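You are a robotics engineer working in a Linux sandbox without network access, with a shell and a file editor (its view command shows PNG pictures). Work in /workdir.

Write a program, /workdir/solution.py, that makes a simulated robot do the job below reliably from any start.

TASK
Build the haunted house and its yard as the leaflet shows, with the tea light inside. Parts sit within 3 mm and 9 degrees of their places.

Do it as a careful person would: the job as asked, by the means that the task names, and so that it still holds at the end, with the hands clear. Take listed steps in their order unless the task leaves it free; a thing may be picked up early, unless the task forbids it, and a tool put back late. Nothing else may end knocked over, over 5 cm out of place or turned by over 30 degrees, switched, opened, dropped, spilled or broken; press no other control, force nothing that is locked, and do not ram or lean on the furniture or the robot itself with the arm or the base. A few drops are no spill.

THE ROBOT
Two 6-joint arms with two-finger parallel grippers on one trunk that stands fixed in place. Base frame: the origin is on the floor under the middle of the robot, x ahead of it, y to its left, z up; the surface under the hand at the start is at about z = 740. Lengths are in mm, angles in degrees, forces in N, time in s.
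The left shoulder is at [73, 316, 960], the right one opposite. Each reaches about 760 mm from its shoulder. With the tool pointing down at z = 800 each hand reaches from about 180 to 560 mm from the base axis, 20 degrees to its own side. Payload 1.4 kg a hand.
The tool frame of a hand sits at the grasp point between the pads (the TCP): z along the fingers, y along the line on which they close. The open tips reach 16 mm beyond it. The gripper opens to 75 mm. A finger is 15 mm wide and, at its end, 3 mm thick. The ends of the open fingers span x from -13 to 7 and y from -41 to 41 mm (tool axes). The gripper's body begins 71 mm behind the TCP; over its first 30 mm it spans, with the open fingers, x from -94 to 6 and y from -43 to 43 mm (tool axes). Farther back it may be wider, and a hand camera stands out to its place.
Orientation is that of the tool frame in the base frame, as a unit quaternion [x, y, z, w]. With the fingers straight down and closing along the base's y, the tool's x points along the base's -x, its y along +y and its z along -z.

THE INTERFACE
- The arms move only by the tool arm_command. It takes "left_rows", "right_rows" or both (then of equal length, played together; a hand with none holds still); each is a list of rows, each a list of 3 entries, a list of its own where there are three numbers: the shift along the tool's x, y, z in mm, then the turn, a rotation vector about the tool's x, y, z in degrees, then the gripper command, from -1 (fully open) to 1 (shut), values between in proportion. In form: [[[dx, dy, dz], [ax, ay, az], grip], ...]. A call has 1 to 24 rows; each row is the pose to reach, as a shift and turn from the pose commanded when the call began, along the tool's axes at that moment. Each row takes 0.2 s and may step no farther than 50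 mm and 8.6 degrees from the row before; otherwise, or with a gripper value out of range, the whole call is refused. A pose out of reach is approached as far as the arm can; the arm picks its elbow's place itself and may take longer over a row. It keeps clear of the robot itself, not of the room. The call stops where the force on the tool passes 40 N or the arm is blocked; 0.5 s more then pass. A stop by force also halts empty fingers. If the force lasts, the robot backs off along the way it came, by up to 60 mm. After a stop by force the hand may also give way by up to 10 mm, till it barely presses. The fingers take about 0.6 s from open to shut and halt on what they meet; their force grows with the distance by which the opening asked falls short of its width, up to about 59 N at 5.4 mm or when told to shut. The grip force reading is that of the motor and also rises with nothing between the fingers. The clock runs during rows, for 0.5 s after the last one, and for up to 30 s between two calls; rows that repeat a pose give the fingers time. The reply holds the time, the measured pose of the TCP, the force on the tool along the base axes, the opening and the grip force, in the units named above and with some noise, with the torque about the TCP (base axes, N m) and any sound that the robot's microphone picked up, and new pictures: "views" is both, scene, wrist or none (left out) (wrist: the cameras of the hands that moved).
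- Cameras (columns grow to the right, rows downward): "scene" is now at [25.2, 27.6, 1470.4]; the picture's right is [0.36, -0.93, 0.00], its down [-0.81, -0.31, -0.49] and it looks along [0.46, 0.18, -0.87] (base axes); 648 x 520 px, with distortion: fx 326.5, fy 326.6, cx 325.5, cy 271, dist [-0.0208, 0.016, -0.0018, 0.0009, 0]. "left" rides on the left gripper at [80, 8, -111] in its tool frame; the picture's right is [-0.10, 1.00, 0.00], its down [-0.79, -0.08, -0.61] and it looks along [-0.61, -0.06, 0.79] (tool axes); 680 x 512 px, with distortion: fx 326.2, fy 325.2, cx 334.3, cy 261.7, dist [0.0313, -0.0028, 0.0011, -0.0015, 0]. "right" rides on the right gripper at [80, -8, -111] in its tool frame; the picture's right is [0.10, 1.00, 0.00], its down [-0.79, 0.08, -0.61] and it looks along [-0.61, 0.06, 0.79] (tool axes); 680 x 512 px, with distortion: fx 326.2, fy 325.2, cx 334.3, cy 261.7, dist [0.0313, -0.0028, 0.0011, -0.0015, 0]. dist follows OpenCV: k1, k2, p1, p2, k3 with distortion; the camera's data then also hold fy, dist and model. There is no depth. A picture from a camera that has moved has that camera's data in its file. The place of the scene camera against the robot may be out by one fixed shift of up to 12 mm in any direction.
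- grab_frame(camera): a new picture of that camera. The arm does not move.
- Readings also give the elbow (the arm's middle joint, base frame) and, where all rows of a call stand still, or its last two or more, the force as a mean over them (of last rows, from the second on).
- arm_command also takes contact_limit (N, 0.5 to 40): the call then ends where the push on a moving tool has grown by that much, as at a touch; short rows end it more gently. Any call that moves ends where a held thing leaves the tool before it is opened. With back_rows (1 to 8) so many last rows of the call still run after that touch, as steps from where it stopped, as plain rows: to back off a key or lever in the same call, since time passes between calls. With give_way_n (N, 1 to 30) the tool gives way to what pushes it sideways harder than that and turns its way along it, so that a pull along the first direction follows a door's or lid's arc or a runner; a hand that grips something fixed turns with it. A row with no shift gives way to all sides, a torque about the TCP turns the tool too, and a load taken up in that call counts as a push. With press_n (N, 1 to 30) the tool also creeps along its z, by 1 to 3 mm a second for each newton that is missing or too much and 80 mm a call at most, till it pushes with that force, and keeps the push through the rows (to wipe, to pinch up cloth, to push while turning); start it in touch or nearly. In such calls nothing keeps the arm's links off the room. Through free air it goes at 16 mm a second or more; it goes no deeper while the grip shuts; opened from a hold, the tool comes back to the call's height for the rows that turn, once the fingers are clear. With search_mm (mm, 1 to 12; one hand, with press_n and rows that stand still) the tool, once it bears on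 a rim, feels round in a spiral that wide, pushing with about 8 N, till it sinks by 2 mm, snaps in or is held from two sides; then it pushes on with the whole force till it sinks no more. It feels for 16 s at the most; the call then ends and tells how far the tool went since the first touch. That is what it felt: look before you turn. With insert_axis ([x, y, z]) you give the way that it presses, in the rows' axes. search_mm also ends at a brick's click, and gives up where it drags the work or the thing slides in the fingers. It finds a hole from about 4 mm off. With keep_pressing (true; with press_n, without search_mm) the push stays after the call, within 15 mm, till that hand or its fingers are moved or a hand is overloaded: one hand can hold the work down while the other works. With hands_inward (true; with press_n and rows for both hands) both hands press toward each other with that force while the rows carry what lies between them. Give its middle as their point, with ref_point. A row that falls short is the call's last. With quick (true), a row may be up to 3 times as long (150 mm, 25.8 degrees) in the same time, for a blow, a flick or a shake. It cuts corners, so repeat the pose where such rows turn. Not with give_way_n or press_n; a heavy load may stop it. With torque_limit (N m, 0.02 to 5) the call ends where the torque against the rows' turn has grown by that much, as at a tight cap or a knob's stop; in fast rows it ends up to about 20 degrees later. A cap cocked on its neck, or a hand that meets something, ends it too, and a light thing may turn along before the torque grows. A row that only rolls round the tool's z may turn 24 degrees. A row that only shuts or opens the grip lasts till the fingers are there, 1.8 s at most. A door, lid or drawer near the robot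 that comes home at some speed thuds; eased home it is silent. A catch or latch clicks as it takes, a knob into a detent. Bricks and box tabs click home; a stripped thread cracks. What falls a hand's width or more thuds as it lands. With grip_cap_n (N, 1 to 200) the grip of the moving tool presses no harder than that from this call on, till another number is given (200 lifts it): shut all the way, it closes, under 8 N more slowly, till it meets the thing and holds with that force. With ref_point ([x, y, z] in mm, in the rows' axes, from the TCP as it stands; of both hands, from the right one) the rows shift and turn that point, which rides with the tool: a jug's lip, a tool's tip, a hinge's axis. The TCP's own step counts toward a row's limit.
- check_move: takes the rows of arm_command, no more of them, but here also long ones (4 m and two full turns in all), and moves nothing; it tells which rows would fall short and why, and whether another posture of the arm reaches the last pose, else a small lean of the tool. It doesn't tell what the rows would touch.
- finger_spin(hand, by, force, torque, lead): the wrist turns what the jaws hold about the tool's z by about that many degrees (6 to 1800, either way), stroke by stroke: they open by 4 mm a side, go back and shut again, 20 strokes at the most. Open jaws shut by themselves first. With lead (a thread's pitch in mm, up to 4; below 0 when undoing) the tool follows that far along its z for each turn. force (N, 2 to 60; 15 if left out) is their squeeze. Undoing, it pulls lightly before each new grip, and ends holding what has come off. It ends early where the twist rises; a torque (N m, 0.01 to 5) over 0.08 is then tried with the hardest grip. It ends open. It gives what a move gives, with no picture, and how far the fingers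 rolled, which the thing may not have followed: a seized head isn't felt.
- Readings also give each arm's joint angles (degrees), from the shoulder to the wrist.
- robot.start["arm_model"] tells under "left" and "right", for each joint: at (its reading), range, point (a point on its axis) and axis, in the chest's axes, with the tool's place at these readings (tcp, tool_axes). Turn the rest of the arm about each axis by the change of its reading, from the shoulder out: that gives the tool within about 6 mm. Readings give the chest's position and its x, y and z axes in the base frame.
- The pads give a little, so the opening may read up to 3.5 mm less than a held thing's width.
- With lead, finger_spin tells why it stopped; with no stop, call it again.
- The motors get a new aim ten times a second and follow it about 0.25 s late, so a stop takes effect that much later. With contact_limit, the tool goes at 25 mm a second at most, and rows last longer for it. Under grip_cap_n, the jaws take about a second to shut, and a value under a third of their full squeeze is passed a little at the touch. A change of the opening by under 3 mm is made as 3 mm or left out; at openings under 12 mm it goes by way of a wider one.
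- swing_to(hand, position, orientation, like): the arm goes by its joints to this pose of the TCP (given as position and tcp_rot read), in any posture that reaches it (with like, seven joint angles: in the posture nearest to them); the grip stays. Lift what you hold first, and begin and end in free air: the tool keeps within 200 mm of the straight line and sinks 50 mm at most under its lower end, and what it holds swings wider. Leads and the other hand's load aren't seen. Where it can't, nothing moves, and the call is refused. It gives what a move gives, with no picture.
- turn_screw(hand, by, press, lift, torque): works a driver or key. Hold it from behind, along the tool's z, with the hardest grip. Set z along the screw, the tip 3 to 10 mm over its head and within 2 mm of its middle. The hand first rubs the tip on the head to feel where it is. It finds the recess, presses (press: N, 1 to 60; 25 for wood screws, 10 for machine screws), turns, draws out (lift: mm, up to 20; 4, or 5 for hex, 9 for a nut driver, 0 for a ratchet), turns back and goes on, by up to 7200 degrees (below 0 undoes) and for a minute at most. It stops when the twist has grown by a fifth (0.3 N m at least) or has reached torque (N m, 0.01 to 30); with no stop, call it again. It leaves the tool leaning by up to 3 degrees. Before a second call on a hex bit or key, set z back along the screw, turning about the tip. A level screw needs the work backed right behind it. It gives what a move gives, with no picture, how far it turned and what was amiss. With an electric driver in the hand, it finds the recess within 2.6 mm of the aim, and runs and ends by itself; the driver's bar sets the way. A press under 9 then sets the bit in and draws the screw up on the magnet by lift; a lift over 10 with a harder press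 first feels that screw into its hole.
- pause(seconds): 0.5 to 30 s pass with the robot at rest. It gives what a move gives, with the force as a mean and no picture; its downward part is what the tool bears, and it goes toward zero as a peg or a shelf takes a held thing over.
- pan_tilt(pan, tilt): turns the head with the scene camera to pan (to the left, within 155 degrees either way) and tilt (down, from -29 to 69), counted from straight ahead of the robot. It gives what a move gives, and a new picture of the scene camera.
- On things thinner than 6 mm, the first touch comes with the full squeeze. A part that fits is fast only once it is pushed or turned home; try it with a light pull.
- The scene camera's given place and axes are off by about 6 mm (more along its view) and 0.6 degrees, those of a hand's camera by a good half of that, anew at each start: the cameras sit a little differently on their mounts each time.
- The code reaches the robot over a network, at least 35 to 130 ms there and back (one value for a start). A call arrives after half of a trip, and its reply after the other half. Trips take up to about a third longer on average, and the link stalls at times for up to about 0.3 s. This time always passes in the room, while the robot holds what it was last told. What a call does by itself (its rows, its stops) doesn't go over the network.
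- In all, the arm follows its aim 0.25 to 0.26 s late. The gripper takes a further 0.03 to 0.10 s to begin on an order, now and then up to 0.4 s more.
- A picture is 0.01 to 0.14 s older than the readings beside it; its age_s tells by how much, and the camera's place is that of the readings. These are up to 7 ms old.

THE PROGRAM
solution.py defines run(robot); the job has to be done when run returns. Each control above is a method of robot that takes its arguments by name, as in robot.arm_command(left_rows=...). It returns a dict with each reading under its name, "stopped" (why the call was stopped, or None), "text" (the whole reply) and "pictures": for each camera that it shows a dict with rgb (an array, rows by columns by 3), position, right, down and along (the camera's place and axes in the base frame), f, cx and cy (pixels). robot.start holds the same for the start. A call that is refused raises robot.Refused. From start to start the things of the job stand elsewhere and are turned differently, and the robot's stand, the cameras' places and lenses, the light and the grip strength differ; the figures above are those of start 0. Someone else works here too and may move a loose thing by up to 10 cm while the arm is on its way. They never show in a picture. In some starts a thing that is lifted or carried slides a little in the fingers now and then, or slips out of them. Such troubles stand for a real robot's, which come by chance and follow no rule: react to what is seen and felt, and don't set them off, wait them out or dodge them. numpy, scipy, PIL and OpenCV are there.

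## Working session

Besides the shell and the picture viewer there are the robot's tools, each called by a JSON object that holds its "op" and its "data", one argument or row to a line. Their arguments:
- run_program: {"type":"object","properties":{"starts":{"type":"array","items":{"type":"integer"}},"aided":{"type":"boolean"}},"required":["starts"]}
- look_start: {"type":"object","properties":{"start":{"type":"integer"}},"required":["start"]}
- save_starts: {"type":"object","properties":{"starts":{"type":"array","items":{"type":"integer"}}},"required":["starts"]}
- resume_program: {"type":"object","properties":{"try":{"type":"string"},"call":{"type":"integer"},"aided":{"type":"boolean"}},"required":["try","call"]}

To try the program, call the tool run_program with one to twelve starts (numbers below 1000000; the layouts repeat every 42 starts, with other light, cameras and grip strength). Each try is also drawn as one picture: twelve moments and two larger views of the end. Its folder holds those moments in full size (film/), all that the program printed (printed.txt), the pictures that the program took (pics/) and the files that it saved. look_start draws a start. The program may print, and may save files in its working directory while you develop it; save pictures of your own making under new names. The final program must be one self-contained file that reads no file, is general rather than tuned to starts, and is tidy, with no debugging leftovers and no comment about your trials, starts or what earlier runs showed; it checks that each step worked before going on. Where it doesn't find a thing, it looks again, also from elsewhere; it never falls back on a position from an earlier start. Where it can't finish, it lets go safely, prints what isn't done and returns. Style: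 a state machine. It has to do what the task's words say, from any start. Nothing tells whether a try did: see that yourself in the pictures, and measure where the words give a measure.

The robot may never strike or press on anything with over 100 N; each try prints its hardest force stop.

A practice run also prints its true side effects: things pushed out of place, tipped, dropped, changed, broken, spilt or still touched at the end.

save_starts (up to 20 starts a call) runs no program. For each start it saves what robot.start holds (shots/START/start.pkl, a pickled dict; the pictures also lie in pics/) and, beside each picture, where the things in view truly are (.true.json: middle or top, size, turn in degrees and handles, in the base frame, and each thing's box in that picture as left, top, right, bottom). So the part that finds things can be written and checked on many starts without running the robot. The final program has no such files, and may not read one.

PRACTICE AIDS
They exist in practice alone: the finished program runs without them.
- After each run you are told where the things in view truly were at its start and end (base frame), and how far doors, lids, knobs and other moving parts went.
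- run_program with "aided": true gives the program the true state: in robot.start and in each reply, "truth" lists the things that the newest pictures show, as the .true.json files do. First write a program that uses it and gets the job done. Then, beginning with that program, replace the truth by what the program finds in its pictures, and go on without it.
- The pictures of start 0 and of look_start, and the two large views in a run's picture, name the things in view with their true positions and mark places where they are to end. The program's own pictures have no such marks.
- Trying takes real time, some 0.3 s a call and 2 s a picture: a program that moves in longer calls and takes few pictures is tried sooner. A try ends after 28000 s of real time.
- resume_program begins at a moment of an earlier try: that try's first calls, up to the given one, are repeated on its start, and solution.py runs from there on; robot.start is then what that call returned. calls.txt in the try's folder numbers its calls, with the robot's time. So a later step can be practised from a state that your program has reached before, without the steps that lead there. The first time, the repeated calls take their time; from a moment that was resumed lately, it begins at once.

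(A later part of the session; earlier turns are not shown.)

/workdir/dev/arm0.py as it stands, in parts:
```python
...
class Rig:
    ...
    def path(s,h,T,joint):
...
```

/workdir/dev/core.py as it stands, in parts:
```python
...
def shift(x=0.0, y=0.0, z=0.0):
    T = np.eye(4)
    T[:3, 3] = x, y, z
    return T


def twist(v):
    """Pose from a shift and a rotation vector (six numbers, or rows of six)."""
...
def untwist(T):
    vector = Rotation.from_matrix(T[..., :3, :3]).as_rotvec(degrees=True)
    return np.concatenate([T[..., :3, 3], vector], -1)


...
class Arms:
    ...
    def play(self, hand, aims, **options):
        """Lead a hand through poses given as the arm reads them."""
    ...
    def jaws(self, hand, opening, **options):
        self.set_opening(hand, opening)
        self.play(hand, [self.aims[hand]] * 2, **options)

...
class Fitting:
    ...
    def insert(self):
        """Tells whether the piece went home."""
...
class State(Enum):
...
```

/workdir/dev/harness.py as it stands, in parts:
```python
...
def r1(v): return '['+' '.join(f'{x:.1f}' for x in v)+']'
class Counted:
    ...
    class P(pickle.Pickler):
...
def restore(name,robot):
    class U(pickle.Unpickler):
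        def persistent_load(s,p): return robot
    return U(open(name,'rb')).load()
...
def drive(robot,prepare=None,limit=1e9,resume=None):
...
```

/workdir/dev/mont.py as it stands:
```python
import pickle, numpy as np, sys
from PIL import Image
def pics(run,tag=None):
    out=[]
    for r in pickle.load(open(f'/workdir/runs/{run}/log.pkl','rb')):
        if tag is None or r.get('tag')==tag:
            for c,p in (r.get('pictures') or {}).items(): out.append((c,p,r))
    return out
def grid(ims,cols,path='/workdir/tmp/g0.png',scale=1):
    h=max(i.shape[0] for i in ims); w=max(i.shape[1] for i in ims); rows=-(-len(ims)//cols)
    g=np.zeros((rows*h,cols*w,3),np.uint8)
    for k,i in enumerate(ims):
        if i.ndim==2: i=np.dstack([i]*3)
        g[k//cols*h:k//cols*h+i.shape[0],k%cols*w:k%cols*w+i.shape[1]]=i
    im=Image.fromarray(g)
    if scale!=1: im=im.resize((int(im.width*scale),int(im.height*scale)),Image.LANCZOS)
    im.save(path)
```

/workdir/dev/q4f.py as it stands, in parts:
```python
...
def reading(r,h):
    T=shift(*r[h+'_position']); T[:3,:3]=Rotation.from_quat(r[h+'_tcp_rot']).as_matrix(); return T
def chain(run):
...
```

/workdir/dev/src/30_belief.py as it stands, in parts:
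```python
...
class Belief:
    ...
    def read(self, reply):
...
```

```bash
cd /workdir/dev; cat src/40_vision.py
```

```text
# --------------------------------------------------------------------------
# Seeing: the models' edges are fitted to the edges in a picture
# --------------------------------------------------------------------------


class Lens:
    def __init__(self, data):
        self.focal = np.array([data["f"], data.get("fy", data["f"])], float)
        self.centre = np.array([data["cx"], data["cy"]], float)
        self.dist = np.array(data.get("dist", np.zeros(5)), float)
        self.size = np.array(data["rgb"].shape[1::-1])

    def project(self, points):
        """Pixels of points given in the camera's frame."""
        depth = np.maximum(points[..., 2], 1.0)
        x, y = np.clip(points[..., 0] / depth, -2, 2), np.clip(points[..., 1] / depth, -2, 2)
        k1, k2, p1, p2, k3 = self.dist
        r = x * x + y * y
        radial = 1 + r * (k1 + r * (k2 + r * k3))
        return self.centre + self.focal * np.stack([x * radial + 2 * p1 * x * y + p2 * (r + 2 * x * x),
                                                    y * radial + p1 * (r + 2 * y * y) + 2 * p2 * x * y], -1)

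    def shows(self, pixels, border=5):
        return ((pixels > border) & (pixels < self.size - 1 - border)).all(-1)


class Picture(Lens):
    def __init__(self, camera, data):
        super().__init__(data)
        self.camera = camera
        u, _, v = np.linalg.svd(np.array([data["right"], data["down"], data["along"]], float).T)
        self.given = shift(*data["position"])
        self.given[:3, :3] = u @ v
        self.rgb = cv2.GaussianBlur(np.asarray(data["rgb"], np.float32), (0, 0), 0.7)
        self.light = (self.rgb.mean(2) + self.rgb.max(2)) / 2
        self._maps = {}

    def sample(self, image, pixels):
        pixels = pixels.astype(np.float32)
        return cv2.remap(image, pixels[..., 0], pixels[..., 1], cv2.INTER_CUBIC, borderMode=cv2.BORDER_REPLICATE)

    def edge_maps(self, blur):
        """Nearness to an edge: eight maps by the way it brightens, eight for colour edges of either way."""
        if not self._maps:
            level = cv2.GaussianBlur(self.light, (0, 0), 2) + 40
            dx, dy = (cv2.Sobel(np.dstack([self.light, self.rgb]), -1, *d, scale=1 / 8) / level[..., None]
                      for d in ((1, 0), (0, 1)))
            maps = []
            for angle in np.radians(np.arange(0, 180, 45)):
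                across = dx * math.cos(angle) + dy * math.sin(angle)
                clean = abs(across) - 0.8 * abs(dy * math.cos(angle) - dx * math.sin(angle))
                maps.append((clean[..., 0] * (across[..., 0] > 0), clean[..., 0] * (across[..., 0] < 0),
                             clean[..., 1:].max(2)))
            order = [m[k] for k in (0, 1, 2) for m in maps]
            self._maps[0] = [np.uint8(np.clip(m / 0.06 - 0.2, 0, 1) * 255) for m in order]
        if blur not in self._maps:
            disc = cv2.getStructuringElement(cv2.MORPH_ELLIPSE, (2 * (blur // 2) + 1,) * 2)
            near = [cv2.GaussianBlur(cv2.dilate(m, disc), (0, 0), blur / 2) for m in self._maps[0]]
            near = [cv2.addWeighted(m, 0.5, cv2.blur(m, (6 * blur + 15,) * 2), -0.3, 80) for m in near]
            self._maps[blur] = np.array(near + near[8:])
        return self._maps[blur]


@dataclass
class Edges:
    """Sample points on a model's edges, in the model's frame."""
    points: np.ndarray
    tangents: np.ndarray
    bright: np.ndarray
    known: np.ndarray
    lengths: np.ndarray

    def __getitem__(self, keep):
        return Edges(*(values[keep] for values in vars(self).values()))

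    def __len__(self):
        return len(self.points)

    @staticmethod
    def join(several):
        return Edges(*(np.concatenate(x) for x in zip(*(vars(e).values() for e in several))))

    def moved(self, T):
        R = T[:3, :3].T
        return Edges(apply(T, self.points), self.tangents @ R, self.bright @ R, self.known, self.lengths)

    def in_picture(self, lens, T):
        """Pixels, unit normals toward the brighter side, and weights by length in the picture."""
        pixels = lens.project(apply(T, self.points))
        along = (lens.project(apply(T, self.points + 0.1 * self.tangents)) - pixels) * 10
        normals = unit(along @ [[0, 1], [-1, 0]])
        side = ((lens.project(apply(T, self.points + 0.1 * self.bright)) - pixels) * normals).sum(-1)
        return pixels, normals * np.where(side < 0, -1, 1)[..., None], np.minimum(norm(along) * self.lengths / 3, 1.5)


def facing_edges(shape, eye):
    """A shape's edges that the shape itself does not hide from an eye in its frame."""
    edges = Edges.join([Edges(*prism.edges(apply(inv(prism.frame), [eye])[0])).moved(prism.frame)
                        for prism in shape if prism.face != "hidden"])
    for prism in shape:
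        back = inv(prism.frame)
        edges = edges[~prism.hides(apply(back, edges.points), apply(back, [eye])[0], -0.35)]
    return edges


def finger_edges(opening):
    """The outlines of the two fingertips as the hand's own camera sees them, in the tool's frame."""
    rows = []
    for side in (1, -1):
        for a, b, bright in (((6.5, 2.3, 13), (6.5, 5.6, -9), (0, 1, 0)), ((-5.4, 0, 12.8), (-30, 0, -20.4), (0, -1, 0)),
                             ((6.5, 0.5, 14.5), (6.5, 1.7, 14.5), (0, 0, 1))):
            a, b = (np.multiply(np.add(p, (0, opening / 2, 0)), (1, side, 1)) for p in (a, b))
            for part in np.linspace(0, 1, max(4, int(norm(b - a) / 2))):
                rows.append((a + part * (b - a), unit(b - a), np.multiply(bright, (1.0, side, 1)), True, 2.0))
    return Edges(*(np.array(x) for x in zip(*rows)))


def edge_scores(picture, edges, poses, blur, most=160):
    """How well the edges lie on the picture's, for each of an array of poses (model in camera)."""
    edges = edges[np.unique(np.linspace(0, len(edges) - 1, most).astype(int))]
    maps, scores = picture.edge_maps(blur), []
    for some in np.array_split(poses, 1 + len(poses) // 500):
        alike = some if np.ptp(some[:, :3, :3], axis=0).max() > 0.4 else some[:1]
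        _, normals, weights = edges.in_picture(picture, alike)
        bins = np.int32(np.round(np.arctan2(normals[..., 1], normals[..., 0]) / (math.pi / 4))) % 8 + 8 * ~edges.known
        pixels = picture.project(apply(some, edges.points))
        index = np.int32(np.clip(pixels, 0, picture.size - 1) + 0.49)
        found = (maps[bins, index[..., 1], index[..., 0]] - 80.0) / 127 * picture.shows(pixels, 1)
        scores.append((found * weights).sum(1) / (weights.sum(1) + 1e-9))
    return np.concatenate(scores)


def pixel_jacobian(picture, edges, T):
    """Pixels per unit of a twist of the model, shaped (point, 2, 6)."""
    moved = picture.project(apply(T @ twist(np.vstack([np.zeros(6), 0.01 * np.eye(6)])), edges.points))
    return np.moveaxis(moved[1:] - moved[0], 0, -1) / 0.01


def coarse_fit(picture, edges, T, prior, rng):
    """The twist, within the prior's spread, that brings the edges near the picture's."""
    J = pixel_jacobian(picture, edges, T)
    doubt = math.sqrt(np.einsum("nia,ab,nib->n", J, prior, J).mean())
    best, spread, unlikely = np.zeros(6), 1.7 * prior, inv(prior)
    for blur in (b for b in (8, 4, 2, 2) if doubt > 0.55 * b):
        tries = rng.multivariate_normal(best, spread, int(np.clip(25 * doubt**2, 500, 5000)), method="eigh")
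        tries[0] = best
        scores = edge_scores(picture, edges, T @ twist(tries), blur)
        scores -= 0.003 * np.einsum("na,ab,nb->n", tries, unlikely, tries)
        best = tries[np.argmax(scores)]
        spread = inv(unlikely + np.einsum("nia,nib->ab", J, J) / len(edges) / (0.45 * blur)**2)
        doubt = min(doubt, 2.0 * blur)
    return best


@dataclass
class Fit:
    pose: np.ndarray  # model in camera
    covariance: np.ndarray
    share: float  # of the expected edges that were found
    amount: float  # of edge that was found
    surprise: float  # squared distance from what was expected, in standard deviations
    found: bool = False
    lesson: tuple = ()  # what the belief needs to learn from it

    def __bool__(self):
        return bool(self.found)


def edge_offsets(picture, edges, pixels, normals, reach):
    """For each sample the places of the two clearest edges along its normal, and their clearness."""
    steps = np.arange(-reach - 1, reach + 1.01, 0.5)
    probes = pixels[:, None] + steps[:, None] * normals[:, None]
    light, colour = picture.sample(picture.light, probes), picture.sample(picture.rgb, probes)
    slope = np.where(edges.known[:, None], light[:, 2:] - light[:, :-2], norm(colour[:, 2:] - colour[:, :-2]) / 1.5)
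    clear = slope / (light.mean(1, keepdims=True) + 40)
    before, here, after = slope[:, :-2], slope[:, 1:-1], slope[:, 2:]
    peaks = np.where((here >= before) & (here > after), clear[:, 1:-1], 0)
    places = steps[2:-2] + 0.25 * (before - after) / np.minimum(before - 2 * here + after, -1e-6)
    order = np.argsort(-peaks, 1)[:, :2]
    peaks = np.take_along_axis(peaks, order, 1)
    peaks[:, 1] *= peaks[:, 1] > 0.35 * peaks[:, 0]
    return np.take_along_axis(places, order, 1), np.clip(peaks / 0.04 - 0.7, 0, 1) * picture.shows(pixels, 3)[:, None]


def fine_fit(picture, edges, T, prior, start):
    """Robust least squares of the edge distances, from the twist `start` on."""
    d, unlikely = start.copy(), inv(prior)
    for reach, width in ((4, 1.5), (3, 0.8), (2.5, 0.6)):
        pixels, normals, weights = edges.in_picture(picture, T @ twist(d))
        J = np.einsum("ni,nia->na", normals, pixel_jacobian(picture, edges, T @ twist(d)))
        places, clear = edge_offsets(picture, edges, pixels, normals, reach)
        step = np.zeros(6)
        for _ in range(6):
            misses = places - (J @ step)[:, None]
            belief = clear / (1 + (misses / width)**2)**1.5
            pick = np.arange(len(edges)), belief.argmax(1)
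            w = weights * belief[pick] / (0.35 + weights.sum() / 300)
            information = (J.T * w) @ J
            step = np.linalg.solve(information + unlikely, (J.T * w) @ places[pick] - unlikely @ d)
        d = untwist(twist(d) @ twist(step))
    amount = (weights * clear[pick] * (abs(misses[pick]) < 1.2)).sum()
    return Fit(T @ twist(d), inv(information + unlikely), amount / weights.sum(), amount, d @ unlikely @ d)
```

```bash
cd /workdir/dev; python3 show.py 037_start522 191 201 203 207 plain=1 2>&1 | tail -2
```

```text
(no output)
```

View /workdir/tmp/g0.png

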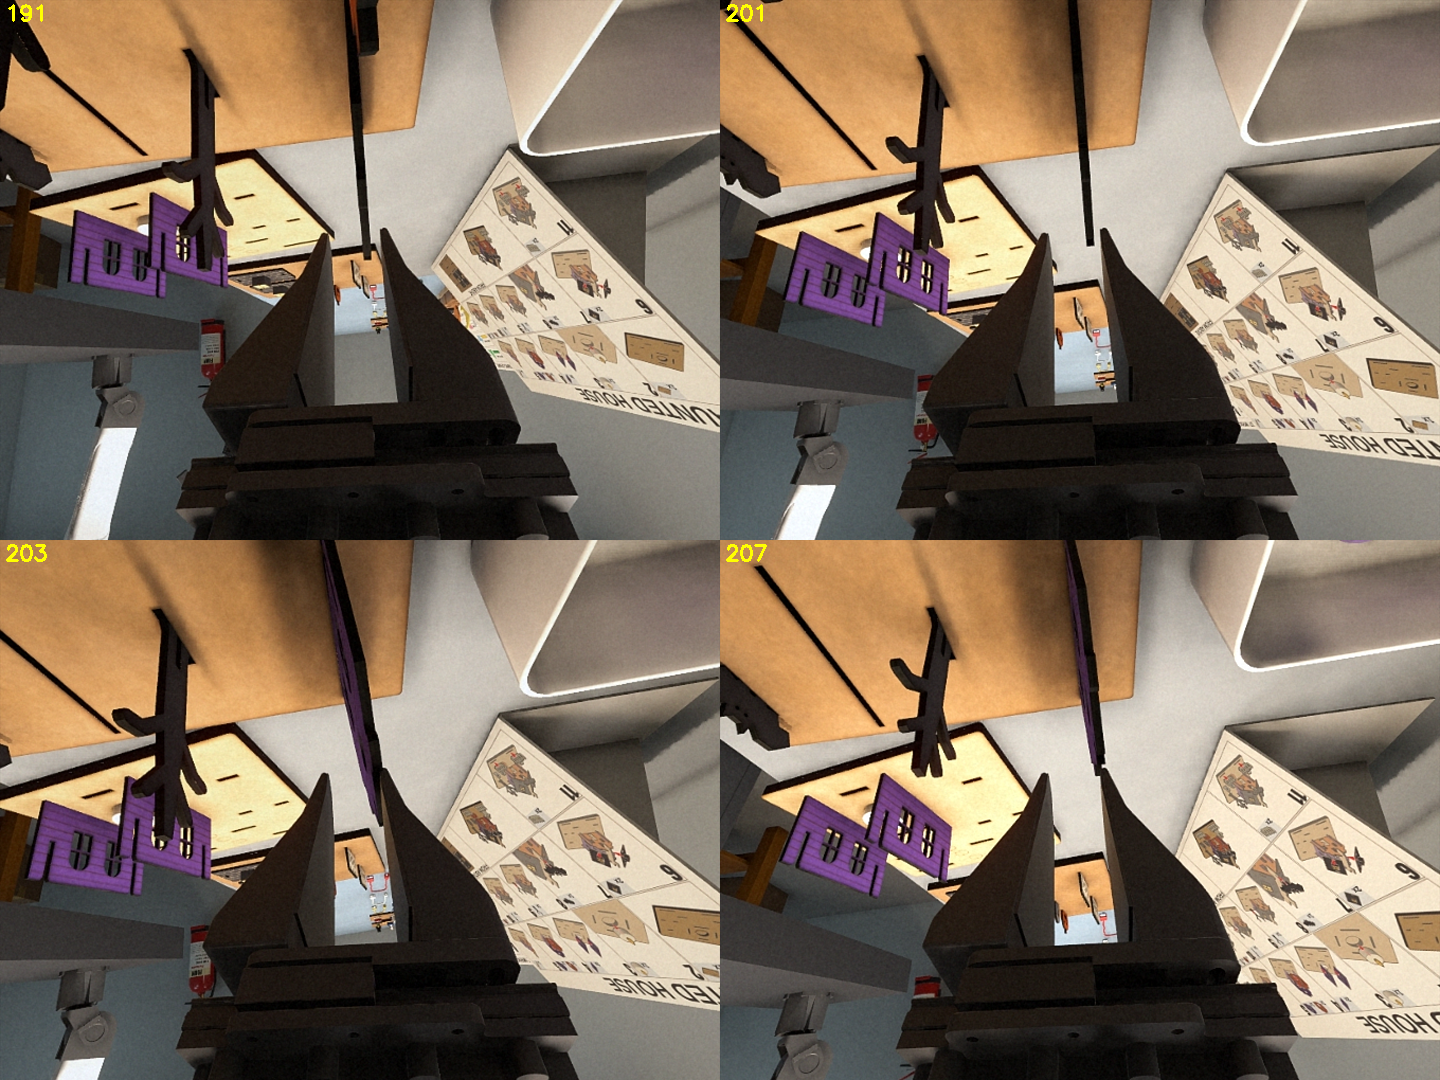

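```bash
cd /workdir/dev; ./lg 037_start522 221 275 -mlF | cut -c1-190 | head -70; python3 - <<'E'
import sys; sys.path.insert(0,'/workdir/dev')
from q4f import *
for n,h,Q,q,r,bad in chain('/workdir/runs/037_start522'):
    if 221<=n<=240 and h=='left': print(n,Q[-1].round(1),(q-Q[-1]).round(1),r[h+'_moment'])
E
```

```text
434#221 l slide<risex5 lag [2.7 0.0 7.1] w 3.1 F [-1.6 0.4 -1.1]
434#222 drawn door gable True
434#222 CARRY door gable cpu 147
441#224 l travel<gox26 lag [4.6 -0.2 2.2] w 3.1 F [-2.0 2.2 -0.9]
441#224 FIT door gable cpu 147
447#225 r travel<post_watcherx23 lag [-2.9 1.0 0.4] w 47.3 F [-0.1 -0.4 1.4]
449#228 l slide<hoverx2 lag [3.7 -0.2 -1.1] w 3.1 F [0.8 -0.5 0.4] state [-4.7 2.2 71.3 0.6 0.4 -0.4]
450#229 l slide<settlex2 lag [5.4 -1.0 1.8] w 3.1 F [-1.8 2.1 -0.4] state [-4.9 2.7 70.3 0.5 0.3 -0.1]
451#230 l slide<settlex2 lag [4.7 0.5 1.7] w 3.1 F [3.2 -3.6 -0.1] state [-4.4 2.4 70.4 0.6 0.4 -0.4]
452#231 l slide<settlex2 lag [4.4 -1.3 4.1] w 3.1 F [-3.0 3.4 -1.4] state [-4.6 2.3 70.2 0.5 0.3 -0.1]
454#232 l slide<lowerx4 lag [6.2 0.5 -11.2] w 3.1 F [2.1 -2.5 6.8] state [-7.9 1.3 68.5 -0.0 1.0 -0.3]
454#234 GLANCE lower door gable aim [0.0 -0.0] read [-7.6 1.5 -1.5] seen [-8.4 1.5 -0.7] state [-8.4 1.5 69.3 -0.1 1.2 -0.6]
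455#235 l slide<hoverx2 lag [5.0 0.2 -0.0] w 3.1 F [-4.5 3.7 -1.5] state [-5.5 1.9 69.6 0.4 0.9 -0.1]
457#238 l slide<hoverx2 lag [5.0 -0.3 5.7] w 3.1 F [0.6 -2.0 0.1] state [-2.9 0.2 69.8 0.3 0.3 0.1]
458#239 l slide<settlex2 lag [4.1 -0.0 6.2] w 3.1 F [-1.1 1.2 -1.3] state [-2.3 -0.1 69.3 0.1 0.2 0.1]
459#240 l slide<settlex2 lag [3.0 1.5 2.6] w 3.1 F [-0.8 0.6 -1.1] state [-2.8 0.5 67.2 0.3 0.2 -0.0]
460#241 l slide<settlex2 lag [3.1 0.3 6.0] w 3.1 F [-4.1 2.7 -1.9] state [-3.1 0.8 67.7 0.2 0.4 -0.0]
461#242 l slide<lowerx3 lag [2.4 2.2 1.6] w 3.1 F [3.5 -2.5 0.2] state [-1.5 1.0 53.1 0.2 0.2 -0.0]
462#243 l slide<lowerx3 lag [2.6 1.9 0.0] w 3.1 F [0.1 -0.1 0.4] state [-3.5 0.2 40.2 0.3 0.5 0.2]
464#244 l slide<lowerx3 lag [2.4 1.3 -7.6] w 3.1 F [2.7 -1.6 4.4] state [-3.1 0.1 34.6 -0.2 -0.0 0.1]
465#245 l slide<lowerx3 lag [4.5 0.1 -10.9] w 3.1 F [-1.1 0.7 4.5] state [-3.5 -0.3 34.1 -0.4 0.0 -0.0]
465#247 GLANCE lower door gable aim [0.0 -0.0] read [-3.6 0.1 -35.9] seen [-3.2 -0.0 -34.8] state [-3.2 -0.0 35.2 -0.5 -0.0 -0.3]
467#248 l slide<hoverx2 lag [3.5 1.2 0.2] w 3.1 F [-4.0 3.5 0.2] state [-3.7 0.7 34.8 0.1 0.5 -0.1]
469#251 l slide<hoverx2 lag [2.8 1.1 0.1] w 3.1 F [-4.0 2.6 -0.3] state [-2.6 0.3 35.0 0.1 0.1 0.2]
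470#252 l slide<settlex2 lag [2.7 1.1 -0.0] w 3.1 F [-6.6 5.4 -1.1] state [-3.1 0.4 35.1 0.1 0.3 -0.1]
471#253 l slide<settlex2 lag [3.1 1.8 -0.2] w 3.1 F [-2.2 2.5 -0.9] state [-3.2 0.1 35.2 0.1 0.3 -0.1]
472#254 l slide<settlex2 lag [2.8 1.6 0.9] w 3.1 F [2.9 -1.6 1.1] state [-1.9 0.5 35.4 0.1 0.1 0.0]
473#255 l slide<lowerx3 lag [1.7 2.4 -12.1] w 3.1 F [4.5 -3.6 7.9] state [-2.4 -0.5 34.5 0.0 0.1 0.0]
473#257 GLANCE lower door gable aim [0.0 -0.0] read [-2.5 -0.2 -35.5] seen [-2.5 0.3 -34.9] state [-2.5 0.3 35.1 0.1 0.1 -0.2]
477#258 l follow<wigglex13 lag [0.1 4.1 -8.6] w 3.1 F [3.8 -1.8 3.7] state [-1.9 -0.4 34.8 0.0 0.0 0.5]
478#259 l slide<lowerx3 lag [2.1 2.6 -12.6] w 3.1 F [0.8 -0.1 5.1] state [-2.2 -0.5 34.4 -0.2 0.2 0.2]
478#261 GLANCE lower door gable aim [0.0 -0.0] read [-1.9 -0.6 -35.6] seen [-2.1 -0.1 -34.8] state [-2.1 -0.1 35.2 -0.3 0.2 -0.1]
480#262 l slide<hoverx2 lag [3.5 1.4 -0.4] w 3.1 F [-4.0 3.5 -0.5] state [-3.8 0.6 35.8 0.1 0.4 -0.0]
481#265 l slide<hoverx2 lag [3.6 1.3 0.6] w 3.1 F [-2.2 0.5 0.7] state [-3.4 0.5 35.3 0.0 0.4 -0.0]
482#266 l slide<settlex2 lag [3.4 1.9 -0.3] w 3.1 F [5.1 -4.1 0.7] state [-3.4 0.0 35.6 0.0 0.2 -0.3]
483#267 l slide<settlex2 lag [2.3 0.1 -0.1] w 3.1 F [5.1 -4.7 0.7] state [-3.1 0.5 35.4 0.0 0.1 -0.1]
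484#268 l slide<settlex2 lag [3.8 1.0 -0.1] w 3.1 F [1.2 -1.7 0.3] state [-3.6 0.7 35.3 -0.1 0.1 -0.1]
485#269 l slide<lowerx3 lag [4.4 1.4 -11.1] w 3.1 F [1.3 -0.8 5.8] state [-3.1 0.2 34.4 -0.2 0.1 -0.0]
485#271 GLANCE lower door gable aim [0.0 -0.0] read [-3.5 0.5 -35.6] seen [-4.7 0.0 -34.8] state [-4.7 0.0 35.2 -0.3 0.2 -0.3]
487#272 l slide<hoverx2 lag [5.2 1.3 0.0] w 3.1 F [-3.6 3.7 -0.8] state [-5.3 0.7 35.3 -0.1 0.3 0.0]
488#275 l slide<hoverx2 lag [5.1 1.9 0.4] w 3.1 F [-6.4 6.0 -0.2] state [-4.4 0.7 34.9 0.0 0.2 0.0]
221 [ -1.   60.8  42.8  70.3  91.1 -87.5] [ 0.   0.5  0.5 -0.1  0.1  0.2] [0.03, -0.07, 0.02]
223 [39.3 39.6 63.3 71.9 91.1 53.5] [ 0.5 -1.   1.8 -0.9  0.1  0.5] [-0.07, 0.07, -0.04]
224 [39.3 41.9 63.3 71.9 91.1 53.5] [ 0.4 -0.6  1.4 -0.5 -0.   0.5] [-0.01, -0.04, 0.0]
228 [39.3 42.5 65.6 69.5 90.8 53.3] [ 0.3 -0.5  0.7  0.1  0.1  0.2] [0.01, -0.02, 0.04]
229 [39.2 42.5 65.1 69.7 90.8 53.6] [ 0.4 -0.8  1.8 -0.6  0.2 -0. ] [0.01, -0.01, 0.01]
230 [39.2 42.5 65.1 69.9 90.8 53.2] [ 0.5 -0.5  1.2 -0.5  0.2  0.2] [0.01, 0.04, -0.05]
231 [39.3 42.2 65.1 69.9 90.8 53.8] [ 0.3 -0.4  1.6 -0.7  0.1 -0.1] [-0.04, -0.01, 0.0]
232 [39.2 42.9 67.9 66.8 90.8 53.2] [ 0.3 -1.4 -0.2  1.7 -0.7  0.3] [0.14, 0.2, -0.01]
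235 [39.2 42.5 65.7 69.3 91.  53.9] [ 0.3 -0.4  0.7  0.1 -0.4 -0.3] [-0.08, 0.0, -0.05]
238 [39.2 41.6 65.8 68.8 91.1 54. ] [ 0.3  0.5  0.5  0.3 -0.2  0. ] [-0.02, 0.05, -0.03]
239 [39.2 41.6 65.8 68.9 91.  53.4] [ 0.3  0.4  0.9 -0.2 -0.1  0.5] [-0.01, -0.02, 0.05]
240 [39.2 42.4 65.8 69.2 91.1 53.4] [ 0.3 -0.4  1.3 -0.8 -0.2  0.5] [-0.04, 0.01, 0.07]
```

```bash
cd /workdir/dev; cat > t_lag.py <<'E'
import sys; sys.path.insert(0,'/workdir/dev')
from q4f import *
for run in sorted(sum((glob.glob(f'/workdir/runs/{p}') for p in sys.argv[1:]),[])):
    try: C=list(chain(run))
    except (FileNotFoundError,IndexError): continue
    line=run[-12:]+f' L{int(run.split("start")[1])%42:2d}'
    for hand in SIDE:
        D=np.array([q-Q[-1] for n,h,Q,q,r,bad in C if h==hand and not bad and not np.isnan(Q[-1]).any()])
        line+=f'  {hand[0]} med {np.median(D,0).round(1)[1:4]} p90 {np.percentile(abs(D),90,axis=0).round(1)[1:4]}'
    print(line)
E
python3 t_lag.py '035_*' '036_*' '037_*'; python3 - <<'E'
import sys; sys.path.insert(0,'/workdir/dev')
from q4f import *
for n,h,Q,q,r,bad in chain('/workdir/runs/037_start522'):
    if 60<=n<=222 and h=='left': print(n,Q[-1].round(0),(q-Q[-1]).round(1),r[h+'_contact_force'])
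E
```

```text
035_start437 L17  l med [-0.1 -0.   0.1] p90 [0.7 0.7 0.8]  r med [-0.2  0.  -0.1] p90 [1.2 0.7 0.8]
035_start438 L18  l med [-0.1 -0.1  0.1] p90 [1.  0.7 0.9]  r med [-0.1  0.   0.1] p90 [0.9 0.7 0.7]
035_start439 L19  l med [-0.3  0.1  0. ] p90 [1.  0.7 0.9]  r med [-0.3  0.3 -0.2] p90 [0.8 0.9 0.8]
035_start441 L21  l med [-0.2  0.1 -0.1] p90 [0.9 0.8 0.8]  r med [-0.2 -0.1  0.1] p90 [1.  0.7 0.9]
035_start442 L22  l med [-0.3  0.2 -0.1] p90 [0.8 0.8 0.7]  r med [-0.2 -0.1  0.1] p90 [1.  0.9 0.8]
035_start443 L23  l med [-0.1 -0.2  0.2] p90 [0.6 0.7 0.8]  r med [-0.3  0.2 -0. ] p90 [0.8 0.7 0.6]
035_start444 L24  l med [-0.1 -0.1  0.1] p90 [0.8 0.8 0.8]  r med [-0.3  0.2 -0. ] p90 [1.2 0.9 1. ]
035_start445 L25  l med [-0.  -0.1  0. ] p90 [0.8 0.7 0.7]  r med [-0.2  0.2 -0.2] p90 [0.9 0.9 0.8]
035_start446 L26  l med [-0.3  0.1 -0.1] p90 [1.  1.  0.9]  r med [-0.1 -0.2  0.2] p90 [0.8 0.9 0.8]
035_start448 L28  l med [-0.1  0.  -0. ] p90 [0.9 0.8 0.8]  r med [-0.4  0.1  0.1] p90 [0.9 0.6 0.9]
035_start449 L29  l med [ 0.  -0.2  0.2] p90 [0.8 0.8 1. ]  r med [-0.7 -0.3  0.4] p90 [2.  1.1 3.1]
035_start450 L30  l med [-0.1 -0.   0.2] p90 [0.7 0.7 0.7]  r med [-0.2  0.   0.1] p90 [0.8 0.7 0.8]
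036_start449 L29  l med [-0.1 -0.   0.1] p90 [0.8 0.8 0.9]  r med [-0.3  0.2 -0.1] p90 [1.  0.8 0.9]
036_start452 L32  l med [-0.1 -0.   0.1] p90 [0.7 0.7 0.7]  r med [-0.2  0.2 -0. ] p90 [0.8 0.7 0.8]
036_start453 L33  l med [-0.4  0.3 -0. ] p90 [0.9 1.  0.9]  r med [-0.1 -0.1  0. ] p90 [0.9 0.7 0.9]
036_start454 L34  l med [-0.1 -0.2  0.3] p90 [0.9 0.8 0.9]  r med [-0.1  0.1 -0. ] p90 [0.9 0.7 0.8]
036_start455 L35  l med [-0.1  0.1 -0. ] p90 [0.7 0.8 0.7]  r med [-0.1  0.  -0. ] p90 [0.8 0.6 0.8]
036_start459 L39  l med [ 0.  -0.3  0.3] p90 [0.8 1.  0.8]  r med [-0.2 -0.   0. ] p90 [0.9 0.6 0.7]
036_start460 L40  l med [-0.1  0.   0. ] p90 [0.8 0.7 0.7]  r med [-0.1 -0.1  0.1] p90 [0.8 0.8 0.9]
036_start469 L 7  l med [-0.2  0.1  0.1] p90 [0.8 0.7 0.9]  r med [-0.2  0.1 -0.1] p90 [0.9 0.6 0.6]
036_start473 L11  l med [-0.2  0.1 -0.1] p90 [0.8 0.8 0.7]  r med [-0.1 -0.1  0.1] p90 [0.8 0.7 0.7]
036_start476 L14  l med [-0.1 -0.   0.2] p90 [0.7 0.8 0.9]  r med [-0.1 -0.1  0.2] p90 [0.9 0.8 0.9]
036_start480 L18  l med [-0.1  0.1 -0.1] p90 [0.9 1.  0.8]  r med [-0.2  0.1  0. ] p90 [0.8 0.8 0.7]
036_start491 L29  l med [-0.1 -0.1  0.1] p90 [0.8 0.7 0.8]  r med [-0.3  0.3 -0.1] p90 [0.8 0.7 0.8]
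037_start504 L 0  l med [-0.1  0.   0.1] p90 [0.7 0.6 0.6]  r med [-0.1 -0.   0.1] p90 [0.9 0.6 0.7]
037_start510 L 6  l med [-0.1 -0.2  0.2] p90 [1.1 1.  1.3]  r med [-0.3  0.2 -0. ] p90 [1.  0.7 0.8]
037_start512 L 8  l med [-0.1 -0.   0.1] p90 [0.8 0.8 0.8]  r med [-0.2 -0.1  0.2] p90 [0.9 0.7 1. ]
037_start515 L11  l med [-0.3  0.   0.1] p90 [0.7 0.7 0.7]  r med [-0.3  0.3  0.1] p90 [1.  0.9 0.7]
037_start519 L15  l med [-0.2  0.1  0.1] p90 [0.9 0.8 0.6]  r med [-0.2 -0.   0. ] p90 [0.9 0.7 0.8]
037_start522 L18  l med [-0.5  0.3  0.2] p90 [1.4 1.1 1.5]  r med [-0.2  0.2 -0.1] p90 [0.9 1.  0.8]
037_start527 L23  l med [-0.2  0.   0.1] p90 [0.7 0.6 0.8]  r med [-0.1 -0.   0.1] p90 [0.7 0.7 0.9]
037_start529 L25  l med [-0.1 -0.2  0.1] p90 [0.7 0.8 0.7]  r med [-0.1 -0.1  0.2] p90 [0.8 0.7 0.8]
037_start535 L31  l med [-0.2 -0.   0.1] p90 [0.7 0.7 0.7]  r med [-0.2 -0.   0.1] p90 [0.8 0.5 0.7]
037_start538 L34  l med [-0.3  0.2  0.1] p90 [0.8 0.9 0.8]  r med [-0.2  0.1  0.2] p90 [0.8 0.6 0.8]
037_start541 L37  l med [-0.1 -0.2  0.2] p90 [0.8 0.8 0.7]  r med [-0.3  0.3 -0.2] p90 [1.  1.1 0.9]
037_start544 L40  l med [-0.3  0.1  0. ] p90 [0.8 0.8 0.7]  r med [-0.3  0.2 -0.2] p90 [0.9 0.8 0.9]
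66 [ 44.  44.  85.  47.  91. -32.] [-0.4  0.2  0.5 -0.8 -0.4 -0.4] [-2.1, 2.0, 0.9]
68 [ 44.  48.  87.  42.  91. -32.] [-0.1 -0.3 -0.2  0.  -0.3 -0.1] [1.1, -0.6, 0.4]
70 [ 44.  48.  87.  42.  91. -32.] [-0.1 -0.2 -0.4  0.4 -0.1  0.2] [0.6, -0.8, 1.8]
71 [ 51.  40. 101.  37.  90. -26.] [-0.6  0.4 -0.9 -1.6  1.7 -0.3] [5.0, -1.4, 0.8]
72 [ 50.  41. 101.  35.  92. -26.] [-0.1  0.   0.  -0.2  0.2 -0.1] [-1.2, 2.1, 0.0]
73 [ 50.  41. 101.  35.  92. -26.] [-0.1  0.   0.2 -0.3  0.2  0. ] [1.5, -0.8, 0.4]
74 [ 50.  34.  97.  46.  92. -26.] [-0.   0.1  0.2 -0.3 -0.  -0. ] [-0.2, 0.0, -0.5]
79 [ -8.  -5. 100.  62.  90.  -8.] [-0.4 -0.1 -0.  -0.2 -0.  -0.9] [2.1, -0.8, 1.5]
87 [ -1.  18. 131.  18.  41.  35.] [ 0.1 -0.2 -0.8  0.8  0.6 -0.2] [1.5, -0.3, 2.0]
105 [-15.  26.  98.  52.  91.  78.] [ 0.  -0.6  0.4 -0.3 -0.4 -0.5] [-2.2, -1.5, -0.1]
107 [-15.  33. 104.  42.  91.  78.] [ 0.  -0.2 -0.9  0.7 -0.1  0. ] [0.3, 0.0, 0.9]
109 [-15.  32. 104.  42.  91.  78.] [-0.   0.7 -1.1  0.7 -0.1 -0.1] [2.0, 0.7, -0.3]
110 [-15.  32. 104.  42.  91.  78.] [-0.1  0.5 -0.8  0.5 -0.   0.2] [3.0, 0.6, -1.0]
111 [-15.  32. 104.  42.  91.  78.] [-0.1  0.5 -0.5  0.3 -0.  -0.2] [-4.2, -0.7, 0.2]
112 [-15.  32. 104.  42.  91.  78.] [-0.3  0.4 -0.4  0.2 -0.  -0.2] [0.7, 0.8, 0.5]
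113 [-15.  30. 101.  46.  91.  78.] [-0.1  0.6  0.1 -0.2  0.1  0.2] [-1.1, 0.1, -1.1]
115 [ 43.  20. 102.  46. 103.   2.] [-0.3 -0.3 -0.5  0.4 -0.2  0.3] [-3.1, 1.7, -1.5]
116 [ 57.  28. 106.  36. 106. -20.] [ 0.3 -0.3 -0.3  0.6  0.   0.3] [-0.5, -1.3, 0.7]
120 [ 57.  31. 105.  35. 106. -19.] [ 0.3 -0.5  0.5 -0.1 -0.3 -0.2] [0.3, 0.8, 0.7]
121 [ 57.  31. 105.  35. 106. -19.] [ 0.3 -0.2  0.5 -0.1 -0.3  0.3] [-1.7, 0.9, 0.1]
122 [ 57.  30. 105.  35. 106. -19.] [ 0.2  0.   0.3  0.  -0.3  0.2] [-1.0, 2.0, -0.6]
123 [ 57.  30. 105.  35. 106. -19.] [ 0.2  0.3  0.1 -0.2 -0.2 -0.2] [-0.4, 0.4, -1.1]
124 [ 57.  31. 106.  34. 106. -19.] [ 0.2 -0.7 -0.2  0.6 -0.3  0.2] [-0.7, -1.1, 2.7]
127 [ 58.  32. 107.  35. 104. -18.] [-0.  -1.  -0.7 -0.3  1.5 -0.5] [-1.0, 4.9, 3.8]
130 [ 49.  38.  95.  45.  91. -26.] [ 0.  -1.   0.1  0.   0.6 -0.1] [-2.9, 1.5, 1.7]
133 [ 49.  37.  95.  45.  92. -26.] [ 0.2 -0.  -0.1  0.1  0.1 -0. ] [-2.2, 1.3, 0.7]
134 [ 49.  37.  95.  45.  92. -26.] [ 0.1 -0.  -0.1  0.1  0.1 -0. ] [-0.1, 0.0, 0.1]
135 [ 49.  32.  89.  56.  92. -26.] [-0.1  0.5  0.3 -0.3  0.1 -0.1] [-2.0, 1.3, -1.3]
138 [  6.  24. 102.  52.  91.  99.] [ 0.3  0.7 -0.6  0.2  0.1 -0.3] [-2.4, -0.4, -1.3]
139 [  6.  24. 102.  52.  91.  99.] [ 0.3  0.7 -0.6  0.1  0.1 -0.4] [-0.3, -1.9, -0.1]
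141 [  6.  30. 107.  40.  91. 100.] [ 0.3 -0.3 -0.1 -0.   0.1  0.1] [-2.3, 0.9, 2.1]
143 [  6.  30. 107.  40.  91. 100.] [ 0.2 -0.3 -0.1 -0.1  0.1  0.1] [0.1, 0.8, 1.2]
144 [  6.  27. 105.  44.  91. 100.] [ 0.1  0.4  0.5 -0.3  0.1  0.3] [0.3, 0.0, -4.0]
145 [ 46.  29.  94.  38. 104. -30.] [ 0.   0.2 -0.1  0.3 -0.1  0.1] [-0.3, -0.1, 1.0]
146 [ 46.  36.  94.  38. 104. -30.] [ 0.1 -0.4  0.4 -0.3 -0.3  0.1] [0.7, -1.4, 1.0]
150 [ 46.  38.  95.  36. 104. -31.] [ 0.3 -0.3  0.   0.2 -0.2  0.2] [-4.8, 5.3, 1.3]
151 [ 46.  37.  94.  36. 104. -31.] [ 0.2  0.6  0.1  0.1 -0.1 -0.1] [-4.0, 2.8, -0.6]
152 [ 46.  37.  95.  37. 104. -30.] [ 0.1  0.4  0.  -0.3 -0.1 -0.3] [3.1, -2.9, -0.5]
153 [ 46.  38.  95.  35. 104. -30.] [ 0.2 -0.7 -0.2  0.5  0.  -0. ] [0.7, -1.3, 3.0]
156 [ 47.  38.  96.  36. 103. -30.] [ 0.  -1.2 -0.4 -1.   1.5 -0.2] [1.9, -1.9, 3.1]
159 [ 40.  48.  77.  53.  91. -36.] [ 0.1 -1.1  0.1 -0.   0.7 -0. ] [-3.4, 3.5, 3.1]
162 [ 40.  47.  77.  53.  91. -36.] [ 0.1 -0.1  0.1  0.   0.2 -0.1] [-4.7, 4.1, 0.9]
163 [ 40.  47.  77.  53.  91. -36.] [ 0.  -0.1  0.1 -0.1  0.2 -0.1] [-0.2, 0.7, 0.3]
164 [ 40.  43.  71.  63.  91. -36.] [-0.2  0.3  0.7 -0.6  0.  -0. ] [-1.9, -0.1, -2.1]
167 [  4.  66.  20.  87.  71. -82.] [-0.1 -1.6  0.9 -9.2  0.2  0.1] [-9.1, 0.5, -2.6]
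169 [-45. -10. 100.  70.  90.  -0.] [ 0.   0.6 -0.3 -0.1 -0.2 -0.5] [2.9, 1.5, 3.4]
173 [ 10.  66.  28.  79.  82. -76.] [ 0.   1.7 -1.1  0.2  0.2  0.1] [0.4, -0.1, -1.4]
175 [-88. -27.  66.  78.  98. -22.] [ 1.7 -0.6  1.9 -1.3  0.2 -0. ] [2.1, 0.2, -1.5]
176 [-45. -10. 100.  70.  90.  -0.] [-37.6 -27.8 -30.3  11.   26.4  -8.2] [-0.3, -0.9, 4.0]
177 [-45. -10. 100.  70.  90.  -0.] [ 0.1 -1.   0.8 -0.2  1.  -0.2] [0.3, 0.6, 1.1]
180 [  1.  63.  27.  83.  61. -85.] [-0.3 -3.9  8.2 -4.4  0.5  0. ] [-5.2, -0.9, -1.3]
182 [-45. -10. 100.  70.  90.  -0.] [ 0.  -0.3  0.4  0.1 -0.3 -0.5] [1.1, 1.1, 1.8]
185 [  4.  66.  20.  87.  71. -82.] [ 0.1 -4.  10.  -6.3  0.6  0.4] [-7.9, 0.6, -4.0]
187 [-45. -10. 100.  70.  90.  -0.] [ 0.4 -0.2  0.5 -0.   0.  -0.3] [2.3, 1.7, 2.7]
190 [ -3.  66.  27.  85.  51. -90.] [-0.1 -2.1  5.4 -3.2  0.8  0.4] [-3.8, -1.2, -2.4]
192 [-45. -10. 100.  70.  90.  -0.] [ 0.4 -0.2  0.3  0.1  0.1 -0.1] [2.7, 1.4, 1.9]
195 [ 10.  66.  28.  79.  82. -76.] [ 0.1 -3.1  5.6 -2.8  0.3  0.1] [4.2, -1.5, 1.5]
197 [-45. -10. 100.  70.  90.  -0.] [ 0.2 -0.2  0.4 -0.1  0.  -0.4] [2.3, 1.0, 2.3]
200 [  1.  63.  27.  83.  61. -85.] [ 0.4 -4.6  9.2 -5.2  0.6  0.9] [-1.0, -1.1, -0.2]
202 [  4.  57.  51.  64.  61. -82.] [-1.3 -1.9 -0.7  1.1  0.1 -0.2] [6.9, 4.9, 8.9]
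204 [  1.  64.  26.  84.  61. -85.] [ 0.4 -3.5  6.4 -3.7  0.5 -0.1] [-2.5, 0.9, -0.6]
206 [  6.  57.  35.  79.  71. -80.] [-0.1 -0.4  2.2 -1.  -0.  -0.1] [-10.7, 1.6, -2.8]
208 [  8.  57.  49.  65.  72. -78.] [-1.  -2.9 -0.3  0.1  0.6 -0.1] [7.3, 1.4, 10.4]
210 [  7.  58.  34.  79.  71. -80.] [ 0.1 -2.7  5.1 -2.7  0.6  0.1] [-6.7, 1.1, -3.6]
212 [ -1.  63.  33.  79.  91. -88.] [ 0.3 -1.6  2.7 -1.4  0.1  0.2] [-5.3, -1.6, -0.9]
214 [ -1.  63.  44.  67.  91. -87.] [ 0.1 -1.4  3.7 -1.6  0.2 -0.2] [5.0, 0.0, 0.3]
216 [ -1.  63.  44.  68.  91. -87.] [ 0.3 -1.5  2.7 -1.4  0.2 -0.2] [11.1, -0.2, -0.2]
217 [ -1.  63.  44.  68.  91. -88.] [ 0.1 -1.5  3.1 -1.5  0.2  0.2] [-4.1, -0.5, -0.8]
218 [ -1.  63.  44.  68.  91. -87.] [ 0.1 -1.2  2.7 -1.5  0.2  0.1] [11.5, -0.4, 0.7]
219 [ -1.  63.  44.  68.  91. -88.] [ 0.  -1.1  2.7 -1.5  0.2  0.1] [-5.7, 0.3, 0.2]
220 [ -1.  63.  44.  68.  91. -88.] [ 0.  -1.   2.4 -2.   0.2  0.2] [0.7, -1.3, -0.1]
221 [ -1.  61.  43.  70.  91. -87.] [ 0.   0.5  0.5 -0.1  0.1  0.2] [-1.6, 0.4, -1.1]
```

```bash
cd /workdir/dev; cat > t_off.py <<'E'
import sys; sys.path.insert(0,'/workdir/dev')
from q4f import *
def chain2(run):
    L=pickle.load(open(f'{run}/calls.pkl','rb'))
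    J,st,n0=restore(sorted(glob.glob(run+'/ck_*.pkl'))[0],None); aims=dict(J.arms.aims)
    for n,k,kw,r in L:
        if n<=n0: continue
        for h in SIDE:
            if k=='arm_command' and h+'_rows' in kw:
                rows=np.array([[*a,*b] for a,b,_ in kw[h+'_rows']]); P=aims[h]@twist(rows)
                bad=r['stopped'] or next((f'{key}: {r[key]}' for key in r if 'reach' in key),None)
                aims[h]=reading(r,h) if bad else P[-1]
                yield n,h,P[-1],reading(r,h),r,bad
if __name__=='__main__':
  for run in sorted(sum((glob.glob(f'/workdir/runs/{p}') for p in sys.argv[1:]),[])):
    try: C=list(chain2(run))
    except Exception as e: continue
    for h in SIDE:
        H=[c for c in C if c[1]==h]; B=[i for i,c in enumerate(H) if c[5]]
        for i,j in zip(B,B[1:]+[len(H)]):
            def med(cs): return r1(np.median([(c[3]@inv(c[2]))[:3,:3]@c[2][:3,3]+(c[3]@inv(c[2]))[:3,3]-c[2][:3,3] for c in cs],0))+' tool '+r1(np.median([untwist(inv(c[2])@c[3]) for c in cs],0)) if len(cs)>3 else '-'
            print(run[-12:],h[0],H[i][0],str(H[i][5])[:150]); print('      after n',j-i-1,med(H[i+1:j][:60]))
E
python3 t_off.py '02*' '03*' | cut -c1-220
```

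```text
/021_start10 l 61 left hand out of reach, approached as far as the arm can: row 1 (row 1: the arm would meet the other arm; short by 6.0 mm and 0.0 degrees)
      after n 132 [0.0 -0.2 -4.4] tool [-2.5 -0.0 3.4 -0.1 0.3 0.0]
/021_start16 r 55 right hand out of reach, approached as far as the arm can: row 16 (row 16: the arm would meet the other arm; short by 9.0 mm and 1.0 degrees)
      after n 0 -
/021_start16 r 56 right hand out of reach, approached as far as the arm can: row 1 (row 1: the arm would meet the other arm; short by 25.0 mm and 6.0 degrees)
      after n 6 [-1.6 -1.1 -2.8] tool [-0.7 1.2 -0.5 -0.1 -0.0 -0.1]
022_start126 l 501 left hand out of reach, approached as far as the arm can: row 3 (row 3: the arm would meet the robot's body; short by 8.0 mm and 8.0 degrees)
      after n 150 [8.4 0.2 7.8] tool [-5.5 -0.6 -9.9 -1.1 -1.5 0.5]
022_start131 r 135 right hand out of reach, approached as far as the arm can: row 10 (row 10: the arm would meet the other arm; short by 30.0 mm and 5.0 degrees)
      after n 80 [3.2 -1.9 1.9] tool [-1.9 -2.5 -1.4 0.1 -0.3 -0.0]
022_start136 l 645 left hand out of reach, approached as far as the arm can: row 16 (row 16: the arm would meet the robot's body; short by 11.0 mm and 5.0 degrees)
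      after n 2 -
022_start137 l 375 left hand out of reach, approached as far as the arm can: row 18 (row 18: the arm would meet the other arm; short by 33.0 mm and 4.0 degrees)
      after n 102 [0.9 0.6 -2.4] tool [0.1 1.6 0.6 -0.3 0.0 0.1]
022_start140 r 564 right hand out of reach, approached as far as the arm can: row 11 (row 11: the arm would meet the robot's body; short by 20.0 mm and 3.0 degrees)
      after n 0 -
022_start140 r 565 right hand out of reach, approached as far as the arm can: row 18 (row 18: the arm would meet the robot's body; short by 22.0 mm and 0.0 degrees)
      after n 5 [0.4 -0.6 -1.5] tool [0.8 -1.3 0.6 0.3 0.1 -0.1]
024_start191 l 353 left hand out of reach, approached as far as the arm can: row 3 (row 3: the arm would meet the other arm; short by 6.0 mm and 2.0 degrees)
      after n 0 -
024_start191 l 354 left hand out of reach, approached as far as the arm can: row 1 (row 1: the arm would meet the other arm; short by 3.0 mm and 1.0 degrees)
      after n 4 [-4.1 4.3 -10.8] tool [5.2 -4.1 10.4 1.3 1.8 -0.3]
024_start191 l 359 left hand out of reach, approached as far as the arm can: row 13 (row 13: the arm would meet the other arm; short by 3.0 mm and 0.0 degrees)
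      after n 1 -
024_start191 l 361 left hand out of reach, approached as far as the arm can: row 12 (row 12: the arm would meet the other arm; short by 4.0 mm and 0.0 degrees)
      after n 4 [-1.3 2.5 -3.7] tool [1.7 -0.9 2.4 -0.1 0.1 0.5]
024_start191 l 381 left hand out of reach, approached as far as the arm can: row 10 (row 10: joint 4 at its end (1 is at the shoulder); short by 11.0 mm and 2.0 degrees)
      after n 1 -
024_start191 l 387 left hand out of reach, approached as far as the arm can: row 10 (row 10: joint 4 at its end (1 is at the shoulder); short by 28.0 mm and 6.0 degrees)
      after n 1 -
024_start191 l 393 left hand out of reach, approached as far as the arm can: row 10 (row 10: joint 4 at its end (1 is at the shoulder); short by 30.0 mm and 6.0 degrees)
      after n 1 -
024_start191 l 399 left hand out of reach, approached as far as the arm can: row 10 (row 10: joint 4 at its end (1 is at the shoulder); short by 27.0 mm and 6.0 degrees)
      after n 3 -
024_start191 l 418 left hand out of reach, approached as far as the arm can: row 10 (row 10: joint 4 at its end (1 is at the shoulder); short by 20.0 mm and 4.0 degrees)
      after n 1 -
024_start191 l 424 left hand out of reach, approached as far as the arm can: row 10 (row 10: joint 4 at its end (1 is at the shoulder); short by 19.0 mm and 4.0 degrees)
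      after n 1 -
024_start191 l 430 left hand out of reach, approached as far as the arm can: row 10 (row 10: joint 4 at its end (1 is at the shoulder); short by 29.0 mm and 6.0 degrees)
      after n 1 -
024_start191 l 436 left hand out of reach, approached as far as the arm can: row 10 (row 10: joint 4 at its end (1 is at the shoulder); short by 19.0 mm and 4.0 degrees)
      after n 5 [-1.1 -2.0 0.3] tool [0.8 -2.5 -0.5 -0.0 0.3 0.5]
024_start194 l 184 left hand out of reach, approached as far as the arm can: row 22 (row 22: the arm would meet the other arm; short by 7.0 mm and 1.0 degrees)
      after n 0 -
024_start194 l 185 left hand out of reach, approached as far as the arm can: row 7 (row 7: the arm would meet the other arm; short by 32.0 mm and 5.0 degrees)
      after n 0 -
024_start194 l 186 left hand out of reach, approached as far as the arm can: row 1 (row 1: the arm would meet the other arm; short by 16.0 mm and 0.0 degrees)
      after n 0 -
024_start194 l 187 left hand out of reach, approached as far as the arm can: row 1 (row 1: the arm would meet the other arm; short by 28.0 mm and 4.0 degrees)
      after n 62 [-1.4 1.8 -0.3] tool [-0.4 0.4 -1.4 -0.3 0.1 0.5]
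024_start208 l 35 left hand out of reach, approached as far as the arm can: row 16 (row 16: the arm would meet the other arm; short by 20.0 mm and 3.0 degrees)
      after n 687 [1.4 -0.4 -2.8] tool [-0.0 0.1 2.7 -0.1 -0.0 0.5]
037_start522 l 176 left hand out of reach, approached as far as the arm can: row 3 (row 3: the arm can't take that pose from this posture; short by 7.0 mm and 2.0 degree
      after n 513 [-3.1 -1.1 -0.2] tool [3.0 -0.7 0.1 0.1 0.1 -0.0]
```

```bash
cd /workdir/dev; grep -rn "swing_to" --include=*.py --include=*.md --include=*.txt . .. 2>/dev/null | grep -v "runs/" | head -5; cat > ../solution.py <<'E'
import sys; sys.path.insert(0,'/workdir/dev')
from harness import *
def prep(J):
    A,B,R=J.arms,J.belief,J.robot
    def offset(h):
        c=A.aims[h]; out=[]
        for d in ((30,0,0),(-30,0,0),(0,30,0),(0,-30,0),(0,0,30),(0,0,-30)):
            A.play(h,[shift(*d)@c,shift(*d)@c,shift(*np.multiply(d,.5))@c,c,c]); out.append(untwist(inv(c)@B.arms[h].reading))
        print(h,'offset',np.mean(out,0).round(2),'sd',np.std(out,0).round(1))
    def anchor(h,T):
        t=R.last['t']
        try:
            r=R.swing_to(hand=h,position=T[:3,3].tolist(),orientation=Rotation.from_matrix(T[:3,:3]).as_quat().tolist(),like=list(R.last[h+'_joint angles']))
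            print('swing',r['t']-t,r['text'][:600]); B.read(r); A.aims[h]=T; print(untwist(inv(T)@B.arms[h].reading).round(1))
        except R.Refused as e: print('refused',e)
    h='left'; home=A.aims[h]; offset(h)
    A.jaws(h,21)
    for goal in (shift(420,0,60)@home, shift(-230,-430,30)@home):
        try: A.play(h,[goal])
        except Trouble as e: print(e)
        q=B.arms[h].joints; print(q)
        A.play(h,[home]); offset(h)
        try: A.play(h,[goal])
        except Trouble as e: print(e)
        anchor(h,B.arms[h].reading)
        A.play(h,[home]); offset(h)
        anchor(h,home); offset(h)
    print('width',R.last['left_grip_width'])
    return State.END
def run(robot):
    drive(robot, prep, 1650)
E
```

```text
../NOTES.md:14:- swing_to = absolute command (resync). Stiffness: K~(80,80,80,12,10,10) Nm/rad -> 0.45 N/mm vertical, 0.13 N/mm lateral. Built-in search_mm useless (stuck by friction). Press-drag of base fails (mu similar).
```

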